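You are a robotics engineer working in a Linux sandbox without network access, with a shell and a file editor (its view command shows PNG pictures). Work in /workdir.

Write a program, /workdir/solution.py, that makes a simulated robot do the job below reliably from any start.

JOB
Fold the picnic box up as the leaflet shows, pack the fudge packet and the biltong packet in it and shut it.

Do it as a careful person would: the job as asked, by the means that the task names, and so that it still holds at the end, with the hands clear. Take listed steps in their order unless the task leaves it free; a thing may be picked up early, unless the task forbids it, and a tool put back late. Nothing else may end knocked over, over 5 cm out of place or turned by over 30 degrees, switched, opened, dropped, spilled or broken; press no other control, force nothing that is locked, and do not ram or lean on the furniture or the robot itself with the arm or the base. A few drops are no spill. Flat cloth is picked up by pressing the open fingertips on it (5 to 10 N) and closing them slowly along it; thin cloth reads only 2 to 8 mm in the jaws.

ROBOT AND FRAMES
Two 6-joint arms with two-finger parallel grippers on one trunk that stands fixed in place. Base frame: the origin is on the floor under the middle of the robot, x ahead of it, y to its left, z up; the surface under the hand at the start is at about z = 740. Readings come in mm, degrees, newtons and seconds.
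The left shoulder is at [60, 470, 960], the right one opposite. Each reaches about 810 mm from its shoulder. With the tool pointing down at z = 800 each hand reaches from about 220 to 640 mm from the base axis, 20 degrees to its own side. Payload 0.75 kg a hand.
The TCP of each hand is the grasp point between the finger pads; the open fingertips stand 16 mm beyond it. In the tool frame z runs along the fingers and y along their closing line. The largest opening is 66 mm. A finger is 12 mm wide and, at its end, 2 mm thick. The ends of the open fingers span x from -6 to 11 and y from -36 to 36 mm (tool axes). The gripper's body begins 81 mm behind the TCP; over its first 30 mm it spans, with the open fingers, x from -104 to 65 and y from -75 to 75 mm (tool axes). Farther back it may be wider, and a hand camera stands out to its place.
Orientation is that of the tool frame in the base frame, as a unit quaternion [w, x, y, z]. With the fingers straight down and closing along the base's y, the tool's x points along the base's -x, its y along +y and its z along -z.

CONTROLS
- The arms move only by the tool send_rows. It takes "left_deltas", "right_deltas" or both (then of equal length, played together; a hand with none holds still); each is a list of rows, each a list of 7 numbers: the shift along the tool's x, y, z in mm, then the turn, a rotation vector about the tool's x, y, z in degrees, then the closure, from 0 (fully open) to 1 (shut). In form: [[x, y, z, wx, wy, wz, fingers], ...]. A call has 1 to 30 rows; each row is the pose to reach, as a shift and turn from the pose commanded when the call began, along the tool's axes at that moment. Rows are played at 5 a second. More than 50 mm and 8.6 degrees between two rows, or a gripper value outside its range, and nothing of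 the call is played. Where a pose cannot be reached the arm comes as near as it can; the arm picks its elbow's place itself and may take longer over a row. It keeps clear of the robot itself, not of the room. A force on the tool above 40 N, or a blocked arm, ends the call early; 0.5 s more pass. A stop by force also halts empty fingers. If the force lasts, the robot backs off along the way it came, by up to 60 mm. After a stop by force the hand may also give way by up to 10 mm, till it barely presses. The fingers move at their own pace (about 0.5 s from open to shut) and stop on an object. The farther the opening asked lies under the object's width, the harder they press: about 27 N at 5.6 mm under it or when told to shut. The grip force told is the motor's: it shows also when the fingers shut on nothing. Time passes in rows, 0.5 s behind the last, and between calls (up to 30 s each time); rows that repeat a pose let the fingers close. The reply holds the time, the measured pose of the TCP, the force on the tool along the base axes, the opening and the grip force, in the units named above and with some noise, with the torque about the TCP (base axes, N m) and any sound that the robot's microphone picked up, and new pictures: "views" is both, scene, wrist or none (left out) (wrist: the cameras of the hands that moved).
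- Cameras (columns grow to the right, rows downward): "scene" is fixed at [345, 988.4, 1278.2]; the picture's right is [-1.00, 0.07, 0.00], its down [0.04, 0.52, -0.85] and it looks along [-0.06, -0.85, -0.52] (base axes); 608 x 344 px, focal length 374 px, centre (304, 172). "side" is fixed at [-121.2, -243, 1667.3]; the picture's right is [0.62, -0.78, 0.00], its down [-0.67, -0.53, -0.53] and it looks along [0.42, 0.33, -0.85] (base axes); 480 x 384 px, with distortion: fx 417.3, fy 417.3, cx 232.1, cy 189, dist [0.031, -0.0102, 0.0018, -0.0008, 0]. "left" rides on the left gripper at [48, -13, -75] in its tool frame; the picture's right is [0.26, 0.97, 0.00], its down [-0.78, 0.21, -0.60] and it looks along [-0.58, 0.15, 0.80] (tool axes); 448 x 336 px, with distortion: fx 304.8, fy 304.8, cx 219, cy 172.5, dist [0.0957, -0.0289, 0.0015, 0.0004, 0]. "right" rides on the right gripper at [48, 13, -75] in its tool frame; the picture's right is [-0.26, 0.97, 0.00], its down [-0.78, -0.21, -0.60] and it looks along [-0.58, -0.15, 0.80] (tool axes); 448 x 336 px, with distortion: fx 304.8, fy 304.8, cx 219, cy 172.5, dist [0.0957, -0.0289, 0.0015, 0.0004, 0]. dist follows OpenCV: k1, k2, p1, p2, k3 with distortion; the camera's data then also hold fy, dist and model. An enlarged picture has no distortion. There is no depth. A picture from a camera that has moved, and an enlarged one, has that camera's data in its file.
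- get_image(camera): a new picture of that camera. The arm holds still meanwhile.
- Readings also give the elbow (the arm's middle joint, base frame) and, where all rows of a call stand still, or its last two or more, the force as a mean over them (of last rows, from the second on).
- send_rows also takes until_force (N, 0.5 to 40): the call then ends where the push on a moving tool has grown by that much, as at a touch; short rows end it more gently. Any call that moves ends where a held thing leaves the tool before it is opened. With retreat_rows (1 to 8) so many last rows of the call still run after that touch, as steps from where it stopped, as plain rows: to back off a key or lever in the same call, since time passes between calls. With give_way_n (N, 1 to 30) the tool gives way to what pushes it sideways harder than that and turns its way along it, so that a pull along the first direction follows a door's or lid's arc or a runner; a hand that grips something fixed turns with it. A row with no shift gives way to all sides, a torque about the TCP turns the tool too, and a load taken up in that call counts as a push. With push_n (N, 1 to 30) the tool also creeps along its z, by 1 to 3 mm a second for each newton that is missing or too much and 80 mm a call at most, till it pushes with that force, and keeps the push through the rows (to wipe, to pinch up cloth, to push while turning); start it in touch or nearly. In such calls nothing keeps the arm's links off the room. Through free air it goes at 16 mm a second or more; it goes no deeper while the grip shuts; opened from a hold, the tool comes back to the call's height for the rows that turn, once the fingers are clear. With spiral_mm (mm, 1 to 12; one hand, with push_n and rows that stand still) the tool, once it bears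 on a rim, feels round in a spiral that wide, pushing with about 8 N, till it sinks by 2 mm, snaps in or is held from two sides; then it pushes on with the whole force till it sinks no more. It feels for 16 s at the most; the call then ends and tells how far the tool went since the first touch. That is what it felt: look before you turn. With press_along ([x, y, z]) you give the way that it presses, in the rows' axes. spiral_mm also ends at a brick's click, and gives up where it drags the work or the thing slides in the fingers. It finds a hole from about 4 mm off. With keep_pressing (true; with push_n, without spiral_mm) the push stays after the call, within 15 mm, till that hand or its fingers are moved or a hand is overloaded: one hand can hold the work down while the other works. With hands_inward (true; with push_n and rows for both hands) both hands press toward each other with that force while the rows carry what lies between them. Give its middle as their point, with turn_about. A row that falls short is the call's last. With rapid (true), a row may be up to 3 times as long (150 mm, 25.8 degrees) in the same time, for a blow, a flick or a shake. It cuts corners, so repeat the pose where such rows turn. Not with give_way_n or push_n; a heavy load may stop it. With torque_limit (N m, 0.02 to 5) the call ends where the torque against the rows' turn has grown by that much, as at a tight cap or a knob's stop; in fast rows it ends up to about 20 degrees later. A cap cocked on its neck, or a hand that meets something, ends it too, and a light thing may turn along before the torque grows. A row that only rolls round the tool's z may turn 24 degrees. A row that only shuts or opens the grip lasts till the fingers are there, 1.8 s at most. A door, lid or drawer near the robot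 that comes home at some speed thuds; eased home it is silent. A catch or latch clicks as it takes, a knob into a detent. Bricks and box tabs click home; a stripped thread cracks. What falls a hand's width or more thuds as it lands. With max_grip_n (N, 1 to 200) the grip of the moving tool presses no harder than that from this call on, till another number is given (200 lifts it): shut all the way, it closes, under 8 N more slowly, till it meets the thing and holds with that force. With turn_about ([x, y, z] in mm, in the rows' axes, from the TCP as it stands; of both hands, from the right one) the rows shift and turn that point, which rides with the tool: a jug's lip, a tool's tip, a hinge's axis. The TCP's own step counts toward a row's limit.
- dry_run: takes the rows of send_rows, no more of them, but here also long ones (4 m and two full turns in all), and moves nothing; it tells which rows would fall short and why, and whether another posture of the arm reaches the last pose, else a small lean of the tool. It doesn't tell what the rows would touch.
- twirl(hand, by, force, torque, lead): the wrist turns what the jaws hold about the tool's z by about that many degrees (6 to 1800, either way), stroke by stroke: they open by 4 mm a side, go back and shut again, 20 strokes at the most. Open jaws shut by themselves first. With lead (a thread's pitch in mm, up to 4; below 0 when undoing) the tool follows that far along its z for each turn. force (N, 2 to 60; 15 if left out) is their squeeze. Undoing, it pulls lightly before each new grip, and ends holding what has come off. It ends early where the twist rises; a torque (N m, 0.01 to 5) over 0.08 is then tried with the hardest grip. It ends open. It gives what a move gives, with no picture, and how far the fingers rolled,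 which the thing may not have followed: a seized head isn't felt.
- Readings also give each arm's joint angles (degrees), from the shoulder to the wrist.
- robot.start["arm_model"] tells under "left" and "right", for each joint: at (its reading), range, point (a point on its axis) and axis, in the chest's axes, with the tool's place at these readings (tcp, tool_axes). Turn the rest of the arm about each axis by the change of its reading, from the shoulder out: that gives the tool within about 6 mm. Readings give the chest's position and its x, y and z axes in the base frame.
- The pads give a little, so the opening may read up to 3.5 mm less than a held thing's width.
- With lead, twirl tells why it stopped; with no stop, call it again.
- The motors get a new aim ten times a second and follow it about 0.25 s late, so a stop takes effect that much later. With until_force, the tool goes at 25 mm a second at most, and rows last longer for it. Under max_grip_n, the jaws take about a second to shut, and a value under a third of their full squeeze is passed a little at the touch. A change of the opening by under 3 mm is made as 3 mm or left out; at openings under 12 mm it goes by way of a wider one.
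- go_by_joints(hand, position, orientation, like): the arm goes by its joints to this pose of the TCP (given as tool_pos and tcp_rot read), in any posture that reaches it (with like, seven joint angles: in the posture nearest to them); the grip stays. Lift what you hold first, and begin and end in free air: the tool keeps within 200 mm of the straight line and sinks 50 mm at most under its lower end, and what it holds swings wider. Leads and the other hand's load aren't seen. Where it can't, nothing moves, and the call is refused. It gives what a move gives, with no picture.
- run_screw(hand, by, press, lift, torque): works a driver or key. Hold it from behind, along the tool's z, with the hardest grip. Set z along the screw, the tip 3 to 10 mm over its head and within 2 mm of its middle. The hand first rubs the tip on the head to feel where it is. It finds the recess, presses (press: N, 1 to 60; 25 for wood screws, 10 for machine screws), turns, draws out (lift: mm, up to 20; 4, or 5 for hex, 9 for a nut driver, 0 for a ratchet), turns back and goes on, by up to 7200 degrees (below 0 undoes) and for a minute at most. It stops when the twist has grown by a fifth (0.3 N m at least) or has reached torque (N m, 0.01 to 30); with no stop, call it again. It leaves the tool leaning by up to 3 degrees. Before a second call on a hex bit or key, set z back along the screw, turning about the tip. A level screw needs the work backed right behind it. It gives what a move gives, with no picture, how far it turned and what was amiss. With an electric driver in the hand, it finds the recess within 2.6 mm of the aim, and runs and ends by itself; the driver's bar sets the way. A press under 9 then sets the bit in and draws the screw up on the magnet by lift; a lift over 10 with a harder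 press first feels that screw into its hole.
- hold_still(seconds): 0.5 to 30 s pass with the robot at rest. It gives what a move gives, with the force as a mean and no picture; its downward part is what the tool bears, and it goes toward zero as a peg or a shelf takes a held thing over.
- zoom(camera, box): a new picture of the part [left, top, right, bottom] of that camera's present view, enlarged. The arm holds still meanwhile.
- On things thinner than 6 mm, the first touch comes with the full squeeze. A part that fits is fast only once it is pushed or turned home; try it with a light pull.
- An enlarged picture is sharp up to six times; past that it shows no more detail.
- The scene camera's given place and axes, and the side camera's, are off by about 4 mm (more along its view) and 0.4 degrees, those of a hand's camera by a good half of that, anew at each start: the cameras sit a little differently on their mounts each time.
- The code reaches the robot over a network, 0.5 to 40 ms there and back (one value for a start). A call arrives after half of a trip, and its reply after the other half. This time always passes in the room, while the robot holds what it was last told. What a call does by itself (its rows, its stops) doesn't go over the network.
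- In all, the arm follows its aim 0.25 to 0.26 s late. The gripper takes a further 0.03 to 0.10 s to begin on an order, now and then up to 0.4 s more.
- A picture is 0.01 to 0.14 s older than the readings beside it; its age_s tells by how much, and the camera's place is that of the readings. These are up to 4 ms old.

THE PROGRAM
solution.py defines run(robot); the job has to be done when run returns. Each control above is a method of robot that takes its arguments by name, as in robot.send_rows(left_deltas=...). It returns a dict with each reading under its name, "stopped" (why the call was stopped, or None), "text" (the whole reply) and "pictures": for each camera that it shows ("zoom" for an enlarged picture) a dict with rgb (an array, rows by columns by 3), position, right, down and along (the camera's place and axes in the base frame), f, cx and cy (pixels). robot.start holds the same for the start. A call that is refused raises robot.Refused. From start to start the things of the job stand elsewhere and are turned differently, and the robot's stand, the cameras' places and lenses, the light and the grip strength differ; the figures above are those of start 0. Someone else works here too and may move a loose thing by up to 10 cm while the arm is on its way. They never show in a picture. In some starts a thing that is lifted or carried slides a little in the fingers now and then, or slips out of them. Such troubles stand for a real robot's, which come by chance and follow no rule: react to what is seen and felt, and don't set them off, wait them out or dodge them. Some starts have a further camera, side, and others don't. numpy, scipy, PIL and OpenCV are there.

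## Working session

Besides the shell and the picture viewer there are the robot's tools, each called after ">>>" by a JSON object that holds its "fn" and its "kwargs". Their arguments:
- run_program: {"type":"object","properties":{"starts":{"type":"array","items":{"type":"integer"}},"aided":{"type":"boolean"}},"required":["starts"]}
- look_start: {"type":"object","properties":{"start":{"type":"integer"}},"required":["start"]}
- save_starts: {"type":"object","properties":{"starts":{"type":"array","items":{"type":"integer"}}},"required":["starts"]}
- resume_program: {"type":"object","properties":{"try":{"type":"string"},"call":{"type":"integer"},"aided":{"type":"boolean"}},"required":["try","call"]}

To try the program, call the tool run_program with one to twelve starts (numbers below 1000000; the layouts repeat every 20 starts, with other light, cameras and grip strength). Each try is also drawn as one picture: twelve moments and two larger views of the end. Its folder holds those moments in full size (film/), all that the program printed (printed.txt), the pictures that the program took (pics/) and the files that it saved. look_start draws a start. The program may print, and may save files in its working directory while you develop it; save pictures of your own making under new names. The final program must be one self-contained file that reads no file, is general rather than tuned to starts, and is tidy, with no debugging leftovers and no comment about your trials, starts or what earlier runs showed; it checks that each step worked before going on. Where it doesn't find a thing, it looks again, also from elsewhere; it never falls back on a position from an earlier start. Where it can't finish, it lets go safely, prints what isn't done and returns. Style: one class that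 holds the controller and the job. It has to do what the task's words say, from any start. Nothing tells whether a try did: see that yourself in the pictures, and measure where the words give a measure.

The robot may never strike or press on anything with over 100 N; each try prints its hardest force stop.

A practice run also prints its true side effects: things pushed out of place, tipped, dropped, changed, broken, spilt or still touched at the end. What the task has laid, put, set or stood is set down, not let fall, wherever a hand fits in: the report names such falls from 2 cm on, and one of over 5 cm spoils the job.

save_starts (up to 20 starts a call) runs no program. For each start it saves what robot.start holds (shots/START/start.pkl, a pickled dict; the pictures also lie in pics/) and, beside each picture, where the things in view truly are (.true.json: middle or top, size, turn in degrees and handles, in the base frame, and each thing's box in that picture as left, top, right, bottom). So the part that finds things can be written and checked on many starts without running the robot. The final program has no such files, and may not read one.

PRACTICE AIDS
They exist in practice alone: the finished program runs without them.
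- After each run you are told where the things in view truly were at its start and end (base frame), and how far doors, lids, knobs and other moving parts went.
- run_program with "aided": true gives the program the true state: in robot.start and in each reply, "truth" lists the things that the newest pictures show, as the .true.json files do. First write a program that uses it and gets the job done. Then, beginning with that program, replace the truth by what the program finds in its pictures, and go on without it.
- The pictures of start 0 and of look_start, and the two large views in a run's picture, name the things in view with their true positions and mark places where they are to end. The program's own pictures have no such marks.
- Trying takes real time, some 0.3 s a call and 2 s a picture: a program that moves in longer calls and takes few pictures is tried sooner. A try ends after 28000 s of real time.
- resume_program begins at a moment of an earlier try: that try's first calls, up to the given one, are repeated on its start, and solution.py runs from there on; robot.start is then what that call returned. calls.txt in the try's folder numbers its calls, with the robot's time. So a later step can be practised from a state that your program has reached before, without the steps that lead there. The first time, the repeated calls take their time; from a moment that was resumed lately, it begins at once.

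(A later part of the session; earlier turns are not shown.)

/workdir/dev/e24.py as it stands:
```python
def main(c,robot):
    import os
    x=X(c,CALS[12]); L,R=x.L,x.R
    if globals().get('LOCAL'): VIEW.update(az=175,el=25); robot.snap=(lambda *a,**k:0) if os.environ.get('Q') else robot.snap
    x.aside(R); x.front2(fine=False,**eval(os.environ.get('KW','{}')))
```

```bash
cd /workdir; ls; ls dev; wc -l dev/*.py; cat dev/sw.sh; cat dev/loc; cat dev/mk; cat dev/rs; cat dev/show
```

```text
__pycache__
dev
pics
runs
shots
solution.py
start0
_st.py
an.py
arm.py
ba.py
blank.png
blank_raw.png
cal.py
e1.py
e10.py
e11.py
e12.py
e13.py
e14.py
e15.py
e16.py
e17.py
e18.py
e19.py
e2.py
e20.py
e21.py
e22.py
e23.py
e24.py
e25.py
e26.py
e3.py
e4.py
e5.py
e6.py
e7.py
e8.py
e9.py
geo.py
kin.py
lib.py
loc
m.png
m2.png
mk
mont.py
prim.py
rs
scene0.png
scene12.png
scene18.png
scene6.png
show
sim.py
st1.py
st2.py
st3.py
states.py
stiff.py
summ.py
sw.sh
t.py
tab.py
tail.py
vis.py
    1 dev/_st.py
   10 dev/an.py
   99 dev/arm.py
   38 dev/ba.py
   32 dev/cal.py
   23 dev/e1.py
   15 dev/e10.py
   10 dev/e11.py
   25 dev/e12.py
   37 dev/e13.py
   17 dev/e14.py
   45 dev/e15.py
    4 dev/e16.py
   22 dev/e17.py
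    4 dev/e18.py
    7 dev/e19.py
   28 dev/e2.py
    8 dev/e20.py
    4 dev/e21.py
   11 dev/e22.py
    2 dev/e23.py
    5 dev/e24.py
   15 dev/e25.py
    4 dev/e26.py
   20 dev/e3.py
   25 dev/e4.py
   20 dev/e5.py
   18 dev/e6.py
   17 dev/e7.py
   12 dev/e8.py
   10 dev/e9.py
   42 dev/geo.py
   36 dev/kin.py
   93 dev/lib.py
   16 dev/mont.py
   23 dev/prim.py
  174 dev/sim.py
  152 dev/st1.py
   28 dev/st2.py
   29 dev/st3.py
    7 dev/states.py
   11 dev/stiff.py
   17 dev/summ.py
   18 dev/t.py
    8 dev/tab.py
    7 dev/tail.py
   91 dev/vis.py
 1340 total
f(){ Q=1 KW="$2" dev/loc "12,box=(372,96,3),**FS1($1)$3" dev/prim.py dev/st1.py dev/st2.py dev/e24.py 2>&1 | python3 -c "
import sys,re
T=sys.stdin.read(); L=[l for l in T.split('\n') if l.startswith('[') and re.search('down|low|pinch|front',l)]
g=lambda l,k:(re.search(k+r':(-?\d+)',l) or [0,'0'])[1]
print('$1 $2 $3',' | '.join('/'.join(g(l,k) for k in ('rs','rfe','fw','wt','iw')) for l in L),re.findall(r'peak.*',T))"; }
#!/usr/bin/env python3
# loc 'Sim args' files... : run main() on the local replica
import sys,time,traceback; sys.path.insert(0,'/workdir/dev')
from sim import *
exec(open("/workdir/dev/states.py").read())
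for f in ('lib','kin','vis','arm'): exec(open(f'/workdir/dev/{f}.py').read())
t0=time.time(); rb=eval(f'Sim({sys.argv[1]})'); c=Ctl(rb); LOCAL=True; VIEW=dict(az=100,el=20)
for k in range(20): CALS[k]={h:[0]*9 for h in H}
Ctl.zoom_at=lambda s,cam,P,w:(s.note(rb.get_image('x')),rb.snap(str(len(s.log)-1),at=P,width=w,**VIEW))
for f in sys.argv[2:]: exec(open(f).read())
try: main(c,rb)
except Exception: traceback.print_exc(limit=-3)
finally:
    print(f'{time.time()-t0:.1f}s real, {rb.d.time:.0f}s sim, peak {rb.peak:.0f}',{'|'.join(k):float(v) for k,v in rb.hits.items() if any(w in k[0]+k[1] for w in ('rail','mount','cam','wrist','fore','upper','shelf','leaflet')) or ('finger' in k[0] and 'finger' in k[1] and k[0][0]!=k[1][0]) or ('packet' in k[0]+k[1] and 'table' not in k)}); print('near',getattr(rb,'near',0)); rb.save()
#!/bin/bash
cd /workdir; cat dev/lib.py dev/kin.py dev/vis.py "$@" dev/tail.py > solution.py; python3 -m py_compile solution.py; date
#!/usr/bin/env python3
# rs RUN CALL files... : build solution.py for a resume from that call
import sys,pickle,subprocess
run,call=sys.argv[1],int(sys.argv[2])
L=pickle.load(open(f'/workdir/runs/{run}/log.pkl','rb'))
off=L[0].get('call0',0); i=call-off
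k=max(j for j in range(i+1) if 'cmd' in L[j])
truth={}
for r in L[:i+1]:
    for t in r.get('truth',[]) or []: truth[t['name'].replace('picnic box ','')]=dict(t,t=r.get('time'))
cams={n:{k:(v.tolist() if hasattr(v,'tolist') else v) for k,v in p.items() if k!='rgb'}|{'shape':p['rgb'].shape if 'rgb' in p else p['shape']} for n,p in L[0]['cams'].items()} if 'cams' in L[0] else {n:{k:(v.tolist() if hasattr(v,'tolist') else v) for k,v in p.items() if k!='rgb'}|{'shape':p['rgb'].shape} for n,p in L[0]['pictures'].items()}
st={'call':call,'cmd':{h:[x.tolist() for x in v] for h,v in L[k]['cmd'].items()},'two':L[k].get('two'),'g':L[k].get('g'),'truth':truth,'cams':cams,
    'r':{a:b for a,b in L[k].items() if a not in('pictures','truth','cmd','text','two','cams','arm_model')}}
open('/workdir/dev/_st.py','w').write('RESUME='+repr(st).replace('array(','np.array(')+'\n')
subprocess.run(['/workdir/dev/mk','dev/_st.py',*sys.argv[3:]])
#!/bin/bash
# show [cols] [scale] [first] : output and montage of the newest run
cd /workdir; rm -f dev/m.png; D=$(ls -d runs/* | tail -1); cat $D/out.txt; F=$(ls $D/pics/*.png | grep -v /000_ | tail -n +${3:-1}); [ -n "$F" ] && python3 dev/mont.py dev/m.png ${1:-3} ${2:-0.7} $F; date
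```

```bash
cd /workdir; cat dev/lib.py; cat dev/arm.py; cat dev/prim.py
```

```text
import numpy as np, pickle, math
from scipy.spatial.transform import Rotation as Rot
np.set_printoptions(precision=1,suppress=True,linewidth=200)
H=('left','right')
def q2R(q): return Rot.from_quat([q[1],q[2],q[3],q[0]]).as_matrix()
def R2q(R):
    q=Rot.from_matrix(R).as_quat(); return [float(q[3]),float(q[0]),float(q[1]),float(q[2])]
def rv(v): return Rot.from_rotvec(np.radians(np.asarray(v,float))).as_matrix()
def lg(R): return np.degrees(Rot.from_matrix(R).as_rotvec())
def Rx(a): return rv([a,0,0])
def Ry(a): return rv([0,a,0])
def Rz(a): return rv([0,0,a])
DOWN=np.diag([-1.,1,-1])
def A(*a): return np.array(a,float)
class Ctl:
    def __init__(s,robot):
        s.robot=robot; s.r=robot.start; s.log=[]; RS=globals().get('RESUME'); s.RS=RS; s.two=None
        if RS and 'left_tool_pos' not in s.r: s.r=RS['r']
        s.cams=RS['cams'] if RS else {n:dict(p,shape=p['rgb'].shape) for n,p in robot.start['pictures'].items()}
        s.cmd={h:s.meas(h) for h in H}
        s.g={h:float(np.clip(1-s.r[h+'_finger_gap']/66,0,1)) for h in H}
        for h in H:
            if s.r[h+'_grasp_force']>5: s.g[h]=1.0
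        s.truth={}; s.call0=0
        if RS:
            s.cmd={h:(np.array(p),np.array(R)) for h,(p,R) in RS['cmd'].items()}; s.truth=RS['truth']; s.g=RS['g'] or s.g; s.call0=RS['call']
        s.note(robot.start); s.log[0].update(call0=s.call0,cams=s.cams)
        if RS: s.log[0].update(s.r,cmd=dict(s.cmd),two=RS['two'],g=dict(s.g),truth=[dict(t,name=k) for k,t in s.truth.items()])
    def note(s,r):
        if 'left_tool_pos' in r: s.r=r
        for t in r.get('truth',[]) or []: s.truth[t['name'].replace('picnic box ','')]=dict(t,t=r.get('time'))
        s.log.append(dict(r,wall=__import__("time").time()))
        return r
    def save(s): pickle.dump(s.log,open('log.pkl','wb'))
    def meas(s,h): return np.array(s.r[h+'_tool_pos'],float),q2R(s.r[h+'_tcp_rot'])
    def force(s,h): return np.array(s.r[h+'_force'],float)
    def play(s,paths,**kw):
        n=max(len(p) for p in paths.values())
        paths={h:list(p)+[p[-1]]*(n-len(p)) for h,p in paths.items()}
        views=kw.pop('views',None); fine={h:[] for h in paths}
        for i in range(n):
            prev={h:(p[i-1][:2] if i else s.cmd[h]) for h,p in paths.items()}
            m=max(max(1,math.ceil(np.linalg.norm(p[i][0]-prev[h][0])/47),math.ceil(np.linalg.norm(lg(prev[h][1].T@p[i][1]))/8.2)) for h,p in paths.items())
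            for h,p in paths.items():
                (p0,R0),(p1,R1,g)=prev[h],p[i]; fine[h]+=[(p0+(p1-p0)*j/m,R0@rv(lg(R0.T@R1)*j/m),g) for j in range(1,m+1)]
        paths=fine; n=len(next(iter(fine.values())))
        for k in range(0,n,30):
            args={}
            for h,p in paths.items():
                p0,R0=s.cmd[h]
                args[h+'_deltas']=[[float(x) for x in (*(R0.T@(q-p0)),*lg(R0.T@R),g)] for q,R,g in p[k:k+30]]
            if views and k+30>=n: args['views']=views
            r=s.note(s.robot.send_rows(**args,**kw))
            for h,p in paths.items():
                q,R,g=p[k:k+30][-1]; s.cmd[h]=(q,R); s.g[h]=g
            s.log[-1].update(cmd=dict(s.cmd),hands=list(paths),g=dict(s.g),two=s.two.state() if s.two else None)
            if r['stopped']:
                print('STOPPED',r['stopped'][:90]); import re
                rest={h:paths[h][k+int((re.findall(r'row (\d+)',r['stopped']) or [1])[0])-1:] if h in paths else [(*s.cmd[h],s.g[h])] for h in H}
                for h in H: s.cmd[h]=s.meas(h)
                if 'left the tool' in r['stopped']: return s.play(rest,**kw)
                break
        return r
    def line(s,h,wps,mm=30,deg=6,hold=0):
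        p0,R0=s.cmd[h]; g=s.g[h]; out=[]
        for w in wps:
            p,R,g1=(list(w)+[None,None])[:3]
            p=p0 if p is None else np.asarray(p,float); R=R0 if R is None else R
            g1=g if g1 is None else g1
            d=lg(R0.T@R)
            n=max(1,math.ceil(np.linalg.norm(p-p0)/mm),math.ceil(np.linalg.norm(d)/deg))
            out+=[(p0+(p-p0)*i/n,R0@rv(d*i/n),g1) for i in range(1,n+1)]
            p0,R0,g=p,R,g1
        return out+[out[-1]]*hold
    def go(s,h,p=None,R=None,g=None,mm=30,deg=6,hold=0,**kw):
        return s.play({h:s.line(h,[(p,R,g)],mm,deg,hold)},**kw)
    def both(s,l,r,mm=30,deg=6,hold=0,**kw):
        return s.play({'left':s.line('left',[l],mm,deg,hold),'right':s.line('right',[r],mm,deg,hold)},**kw)
    def st(s,h,tag=''):
        p,R=s.meas(h); c,C=s.cmd[h]
        print(f"{tag} t={s.r['time']:.1f} {h} p={p} cmd-p={c-p} rot={lg(C@R.T)} F={s.force(h)} gap={s.r[h+'_finger_gap']} gf={s.r[h+'_grasp_force']}")
    def pic(s,cam):
        r=s.note(s.robot.get_image(camera=cam)); return r['pictures'][cam]
    def zoom(s,cam,box):
        r=s.note(s.robot.zoom(camera=cam,box=[float(b) for b in box])); return r['pictures']['zoom']
    def zoom_at(s,cam,P,width):
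        c=s.cams[cam] if cam in('scene','side') else s.pic(cam)
        d=np.asarray(P,float)-c['position']; z=d@c['along']
        u=c['cx']+c['f']*(d@c['right'])/z; v=c['cy']+c['f']*(d@c['down'])/z
        hh,ww=(c['shape'] if 'shape' in c else c['rgb'].shape)[:2]; w=width/2*c['f']/z; h=w*hh/ww
        return s.zoom(cam,[max(0,u-w),max(0,v-h),min(ww,u+w),min(hh,v+h)])
    def angles(s):
        return {k:t['now'] for k,t in s.truth.items() if 'now' in t and t['t']==s.log[-1].get('time')}
FRIC=A(.3,.68,.3,.1,.2,.3)
KJ=A(60,265,227,60,45,10.4)*math.pi/180
CALS={18:{'left':[-0.92,0.3,0.54,2.97,0.72,2.5,7.82,-1.54,3.34],'right':[0.32,0.16,-0.12,-1.4,1.39,-0.76,3.86,3.73,-0.08]},
      12:{'left':[-0.97,-0.09,0.81,2.76,-0.12,-2.97,5.78,-2.93,2.96],'right':[-0.55,0.59,-0.46,0.96,2.76,-5.55,7.22,0.15,3.06]}}
def TIP(y=0): return A(2.5,y,16)
Z3=np.zeros(3)
class Hand:
    def __init__(s,c,h,cal):
        s.c,s.h=c,h; s.dq,s.sh=A(*cal[:6]),A(*cal[6:9]); s.dir=np.zeros(6); s.trim=A(0,-.2,.1,0,-.1,0)
        s.q=s.qm(); s.g=c.g[h]; s.load=np.zeros(6); s.F=np.zeros(3)
    def qm(s): return ik(s.h,*s.c.meas(s.h))
    def fk(s,q): p,R=fk(s.h,q+s.dq); return p+s.sh,R
    def ik(s,p,R):
        q=ik(s.h,p-s.sh,R)
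        if q is None: raise ValueError(f'{s.h} unreachable {p}')
        q=q-s.dq
        if (q<LIM[:,0]+1).any() or (q>LIM[:,1]-1).any(): raise ValueError(f'{s.h} joint limit {q} at {p}')
        return q
    def pose(s): return s.fk(s.qm())
    def goal(s): return s.fk(s.q)
    def at(s,pt): p,R=s.pose(); return p+R@pt
    def bend(s,q,F,pt):
        if not F.any(): return np.zeros(6)
        p,R,J,_,_=fk(s.h,q+s.dq,True)
        return J.T@np.r_[F,np.cross(R@pt,F)]/1000/KJ
    def line(s,wps,pt=Z3,mm=25,deg=6,dF=5):
        p0,R0=s.goal(); p0=p0+R0@pt; g=s.g; F0=s.F; out=[]
        for w in wps:
            p,R,g1,F=(list(w)+[None]*3)[:4]
            p=p0 if p is None else p; R=R0 if R is None else R; g=g if g1 is None else g1; F=F0 if F is None else A(*F)
            d=lg(R0.T@R); n=max(1,math.ceil(np.linalg.norm(p-p0)/mm),math.ceil(np.linalg.norm(d)/deg),math.ceil(np.linalg.norm(F-F0)/dF))
            for i in range(1,n+1):
                Ri=R0@rv(d*i/n); q=s.ik(p0+(p-p0)*i/n-Ri@pt,Ri); Fi=F0+(F-F0)*i/n
                out.append((q,g,Fi,s.bend(q,Fi,pt)))
            p0,R0,F0=p,R,F
        return out
    def joint(s,p,R,g=None,pt=Z3):
        q0,q1=s.q,s.ik(p-R@pt,R); n=1; g=s.g if g is None else g
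        while True:
            P=[fk(s.h,q0+(q1-q0)*i/n) for i in range(n+1)]
            if all(np.linalg.norm(a[0]-b[0])<=33 and np.linalg.norm(lg(a[1].T@b[1]))<=6.2 for a,b in zip(P,P[1:])): break
            n+=1
        return [(q0+(q1-q0)*i/n,g,Z3,np.zeros(6)) for i in range(1,n+1)]
    def stay(s,g=None): return [(s.q,s.g if g is None else g,s.F,s.load)]
    def rows(s,path):
        out=[]
        for q,g,F,load in path:
            s.dir=np.clip(s.dir+(q+load-s.q-s.load)/0.12,-1,1); s.q,s.g,s.F,s.load=q,g,F,load
            out.append((*fk(s.h,q+load+s.dir*FRIC+s.trim),g))
        return out
class Two:
    def __init__(s,c,cal):
        s.c=c; s.L=Hand(c,'left',cal['left']); s.R=Hand(c,'right',cal['right']); c.two=s
        if c.RS:
            for a in (s.L,s.R):
                q,g,d,t,F,l=c.RS['two'][a.h]; a.q,a.g,a.dir,a.trim,a.F,a.load=A(*q),g,A(*d),A(*t),A(*F),A(*l)
    def run(s,L=None,R=None,hold=0,**kw):
        r=s.c.play({a.h:a.rows(p+[p[-1]]*hold) for a,p in ((s.L,L),(s.R,R)) if p},**kw)
        for k in r:
            if 'reach' in k or 'short' in k or 'clear' in k: raise RuntimeError(f'{k} {r[k]}')
        if r['stopped']: raise RuntimeError(r['stopped'])
        return r
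    def go(s,a,path,**kw): return s.run(**{a.h[0].upper():path},**kw)
    def settle(s,*hands,n=3,tol=1.2,rot=.5):
        for k in range(n):
            paths={}
            for a in hands:
                e=a.q-a.qm(); d=a.goal()[0]-a.pose()[0]
                if np.linalg.norm(d)>tol or np.linalg.norm(lg(a.goal()[1].T@a.pose()[1]))>rot:
                    step=np.where(np.abs(e)>0.08,e*.8,0)
                    a.dir=np.where(step!=0,np.sign(step),a.dir); a.trim=np.clip(a.trim+step,-2,2)
                    paths[a.h[0].upper()]=a.stay()
            if not paths: break
            s.run(**paths)
    def state(s): return {a.h:(a.q.tolist(),a.g,a.dir.tolist(),a.trim.tolist(),a.F.tolist(),a.load.tolist()) for a in (s.L,s.R)}
class Scene:
    def __init__(s,c,T):
        s.c,s.T=c,T; s.upd()
    def upd(s):
        t=s.c.truth; s.B=A(*t['picnic box']['centre']); s.B[2]=740; yaw=t['picnic box']['yaw']
        ps=[(A(*t[n]['pivot']),v) for n,v in (('front wall',-91.5),('back wall',91.7)) if n in t and t[n]['t']==t['picnic box']['t']]
        if len(ps)==2:
            d=ps[1][0]-ps[0][0]; yaw=(yaw+np.degrees(np.arctan2(-d[0],d[1])))/2
        s.Q=Rz(yaw)
    def W(s,u,v,z): return s.B+s.Q@A(u,v,z)
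    def inv(s,p): return s.Q.T@(p-s.B)
    def look(s,tag,cam='scene',at=(0,0,50),w=450):
        c=s.c; c.zoom_at(cam,s.W(*at),w); b=c.truth['picnic box']
        print(f"[{len(c.log)-1+c.call0}] {tag} t={c.r['time']}",' '.join(''.join(w[0] for w in k.split())+f':{v:.0f}' for k,v in c.angles().items() if abs(v)>0.5),b['centre'],b['yaw'],b['tilt'])
    def tip(s,a,pt,tag=''):
        p,R=a.goal(); print(f"   {tag} {a.h} tip {s.inv(a.at(pt))} goal {s.inv(p+R@pt)} F {s.c.force(a.h)} gap {s.c.r[a.h+'_finger_gap']}")
    def tips(s,a,tag=''):
        g=s.c.r[a.h+'_finger_gap']
        print(f"   {tag} {a.h} +y {s.inv(a.at(TIP(g/2)))} -y {s.inv(a.at(TIP(-g/2)))} F {s.Q.T@s.c.force(a.h)} T {s.Q.T@A(*s.c.r[a.h+'_ft_torque'])*100} gap {g} gf {s.c.r[a.h+'_grasp_force']} dq {a.q-a.qm()}")
def tipzoom(c,h,pt,w=36):
    if globals().get('LOCAL'): a=getattr(c.two,h[0].upper()); c.zoom_at('scene',a.at(pt),w*3); return
    cam=c.cams[h]; Rm=np.array([[.26,.97,0],[-.78,.21,-.6],[-.58,.15,.8]] if h=='left' else [[-.26,.97,0],[-.78,-.21,-.6],[-.58,-.15,.8]])
    d=Rm@(pt-A(48,-13 if h=='left' else 13,-75)); u,v=219+304.8*d[0]/d[2],172.5+304.8*d[1]/d[2]; r=w/2*304.8/d[2]
    c.zoom(h,[u-r,v-r*.75,u+r,v+r*.75])
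def upright(n,sign=1):
    # tool pointing down, +y finger (sign 1) on the side n
    z=A(0,0,-1); y=n*sign; return np.c_[np.cross(y,z),y,z]
def lean(n,a): return rv(np.cross(n,A(0,0,1))*a)   # turns n upward by a
def pinch(T,a,hp,n,Ln,sign,top,rest=0,grip=8,lk=None,N=22,steps=None):
    c=T.c; e=6.5; gap=min(66,Ln*math.cos(math.radians(rest))+e+9); foot=hp-n*e; foot[2]=742.8; R0=upright(n,sign); r0=-math.degrees(math.asin(2.8/gap))
    tip=lambda g:TIP(-sign*g/2)
    T.go(a,a.joint(foot+A(0,0,45),lean(n,r0)@R0,1-gap/66,tip(gap)))
    T.go(a,a.line([(foot+A(0,0,6),)],tip(gap),10)); T.settle(a)
    T.go(a,a.line([(foot,),(None,None,None,(0,0,-N))],tip(gap),3))
    h=Ln*math.sin(math.radians(rest)); g=e+Ln*math.cos(math.radians(rest))
    P=a.line([(foot,None,1)],tip(g)); T.go(a,P*7,max_grip_n=grip); lk and lk('shut')
    for goal in steps or [top]:
        P=[]
        while rest<goal-1e-6:
            rest=min(goal,rest+3); b=math.radians(rest); x,z=e+Ln*math.cos(b),Ln*math.sin(b)-2.8; g=math.sqrt(x*x+z*z-h*h)
            Rn=lean(n,math.degrees(math.atan2(z,x)-math.atan2(h,g)))@R0; q=a.ik(foot-Rn@tip(g),Rn); P.append((q,1,a.F,a.bend(q,a.F,tip(g))))
        T.go(a,P); lk and lk(goal)
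    g=c.r[a.h+'_finger_gap']; g1=min(66,g+5)
    T.go(a,a.line([(foot,None,1-g1/66)],tip(g1))*2,max_grip_n=200); T.go(a,a.line([(foot,None,None,Z3),(foot+A(0,0,8),)],tip(g1),dF=9))
    T.go(a,a.line([(foot+A(0,0,45),lean(n,8)@R0)],tip(g1),15,5))
def arcp(hp,n,a,r,H=0,V=0):
    b=math.radians(a); return (hp+n*(r*math.cos(b)+1.4*math.sin(b))+A(0,0,r*math.sin(b)-1.4*math.cos(b)),None,None,-H*n+A(0,0,V))
```

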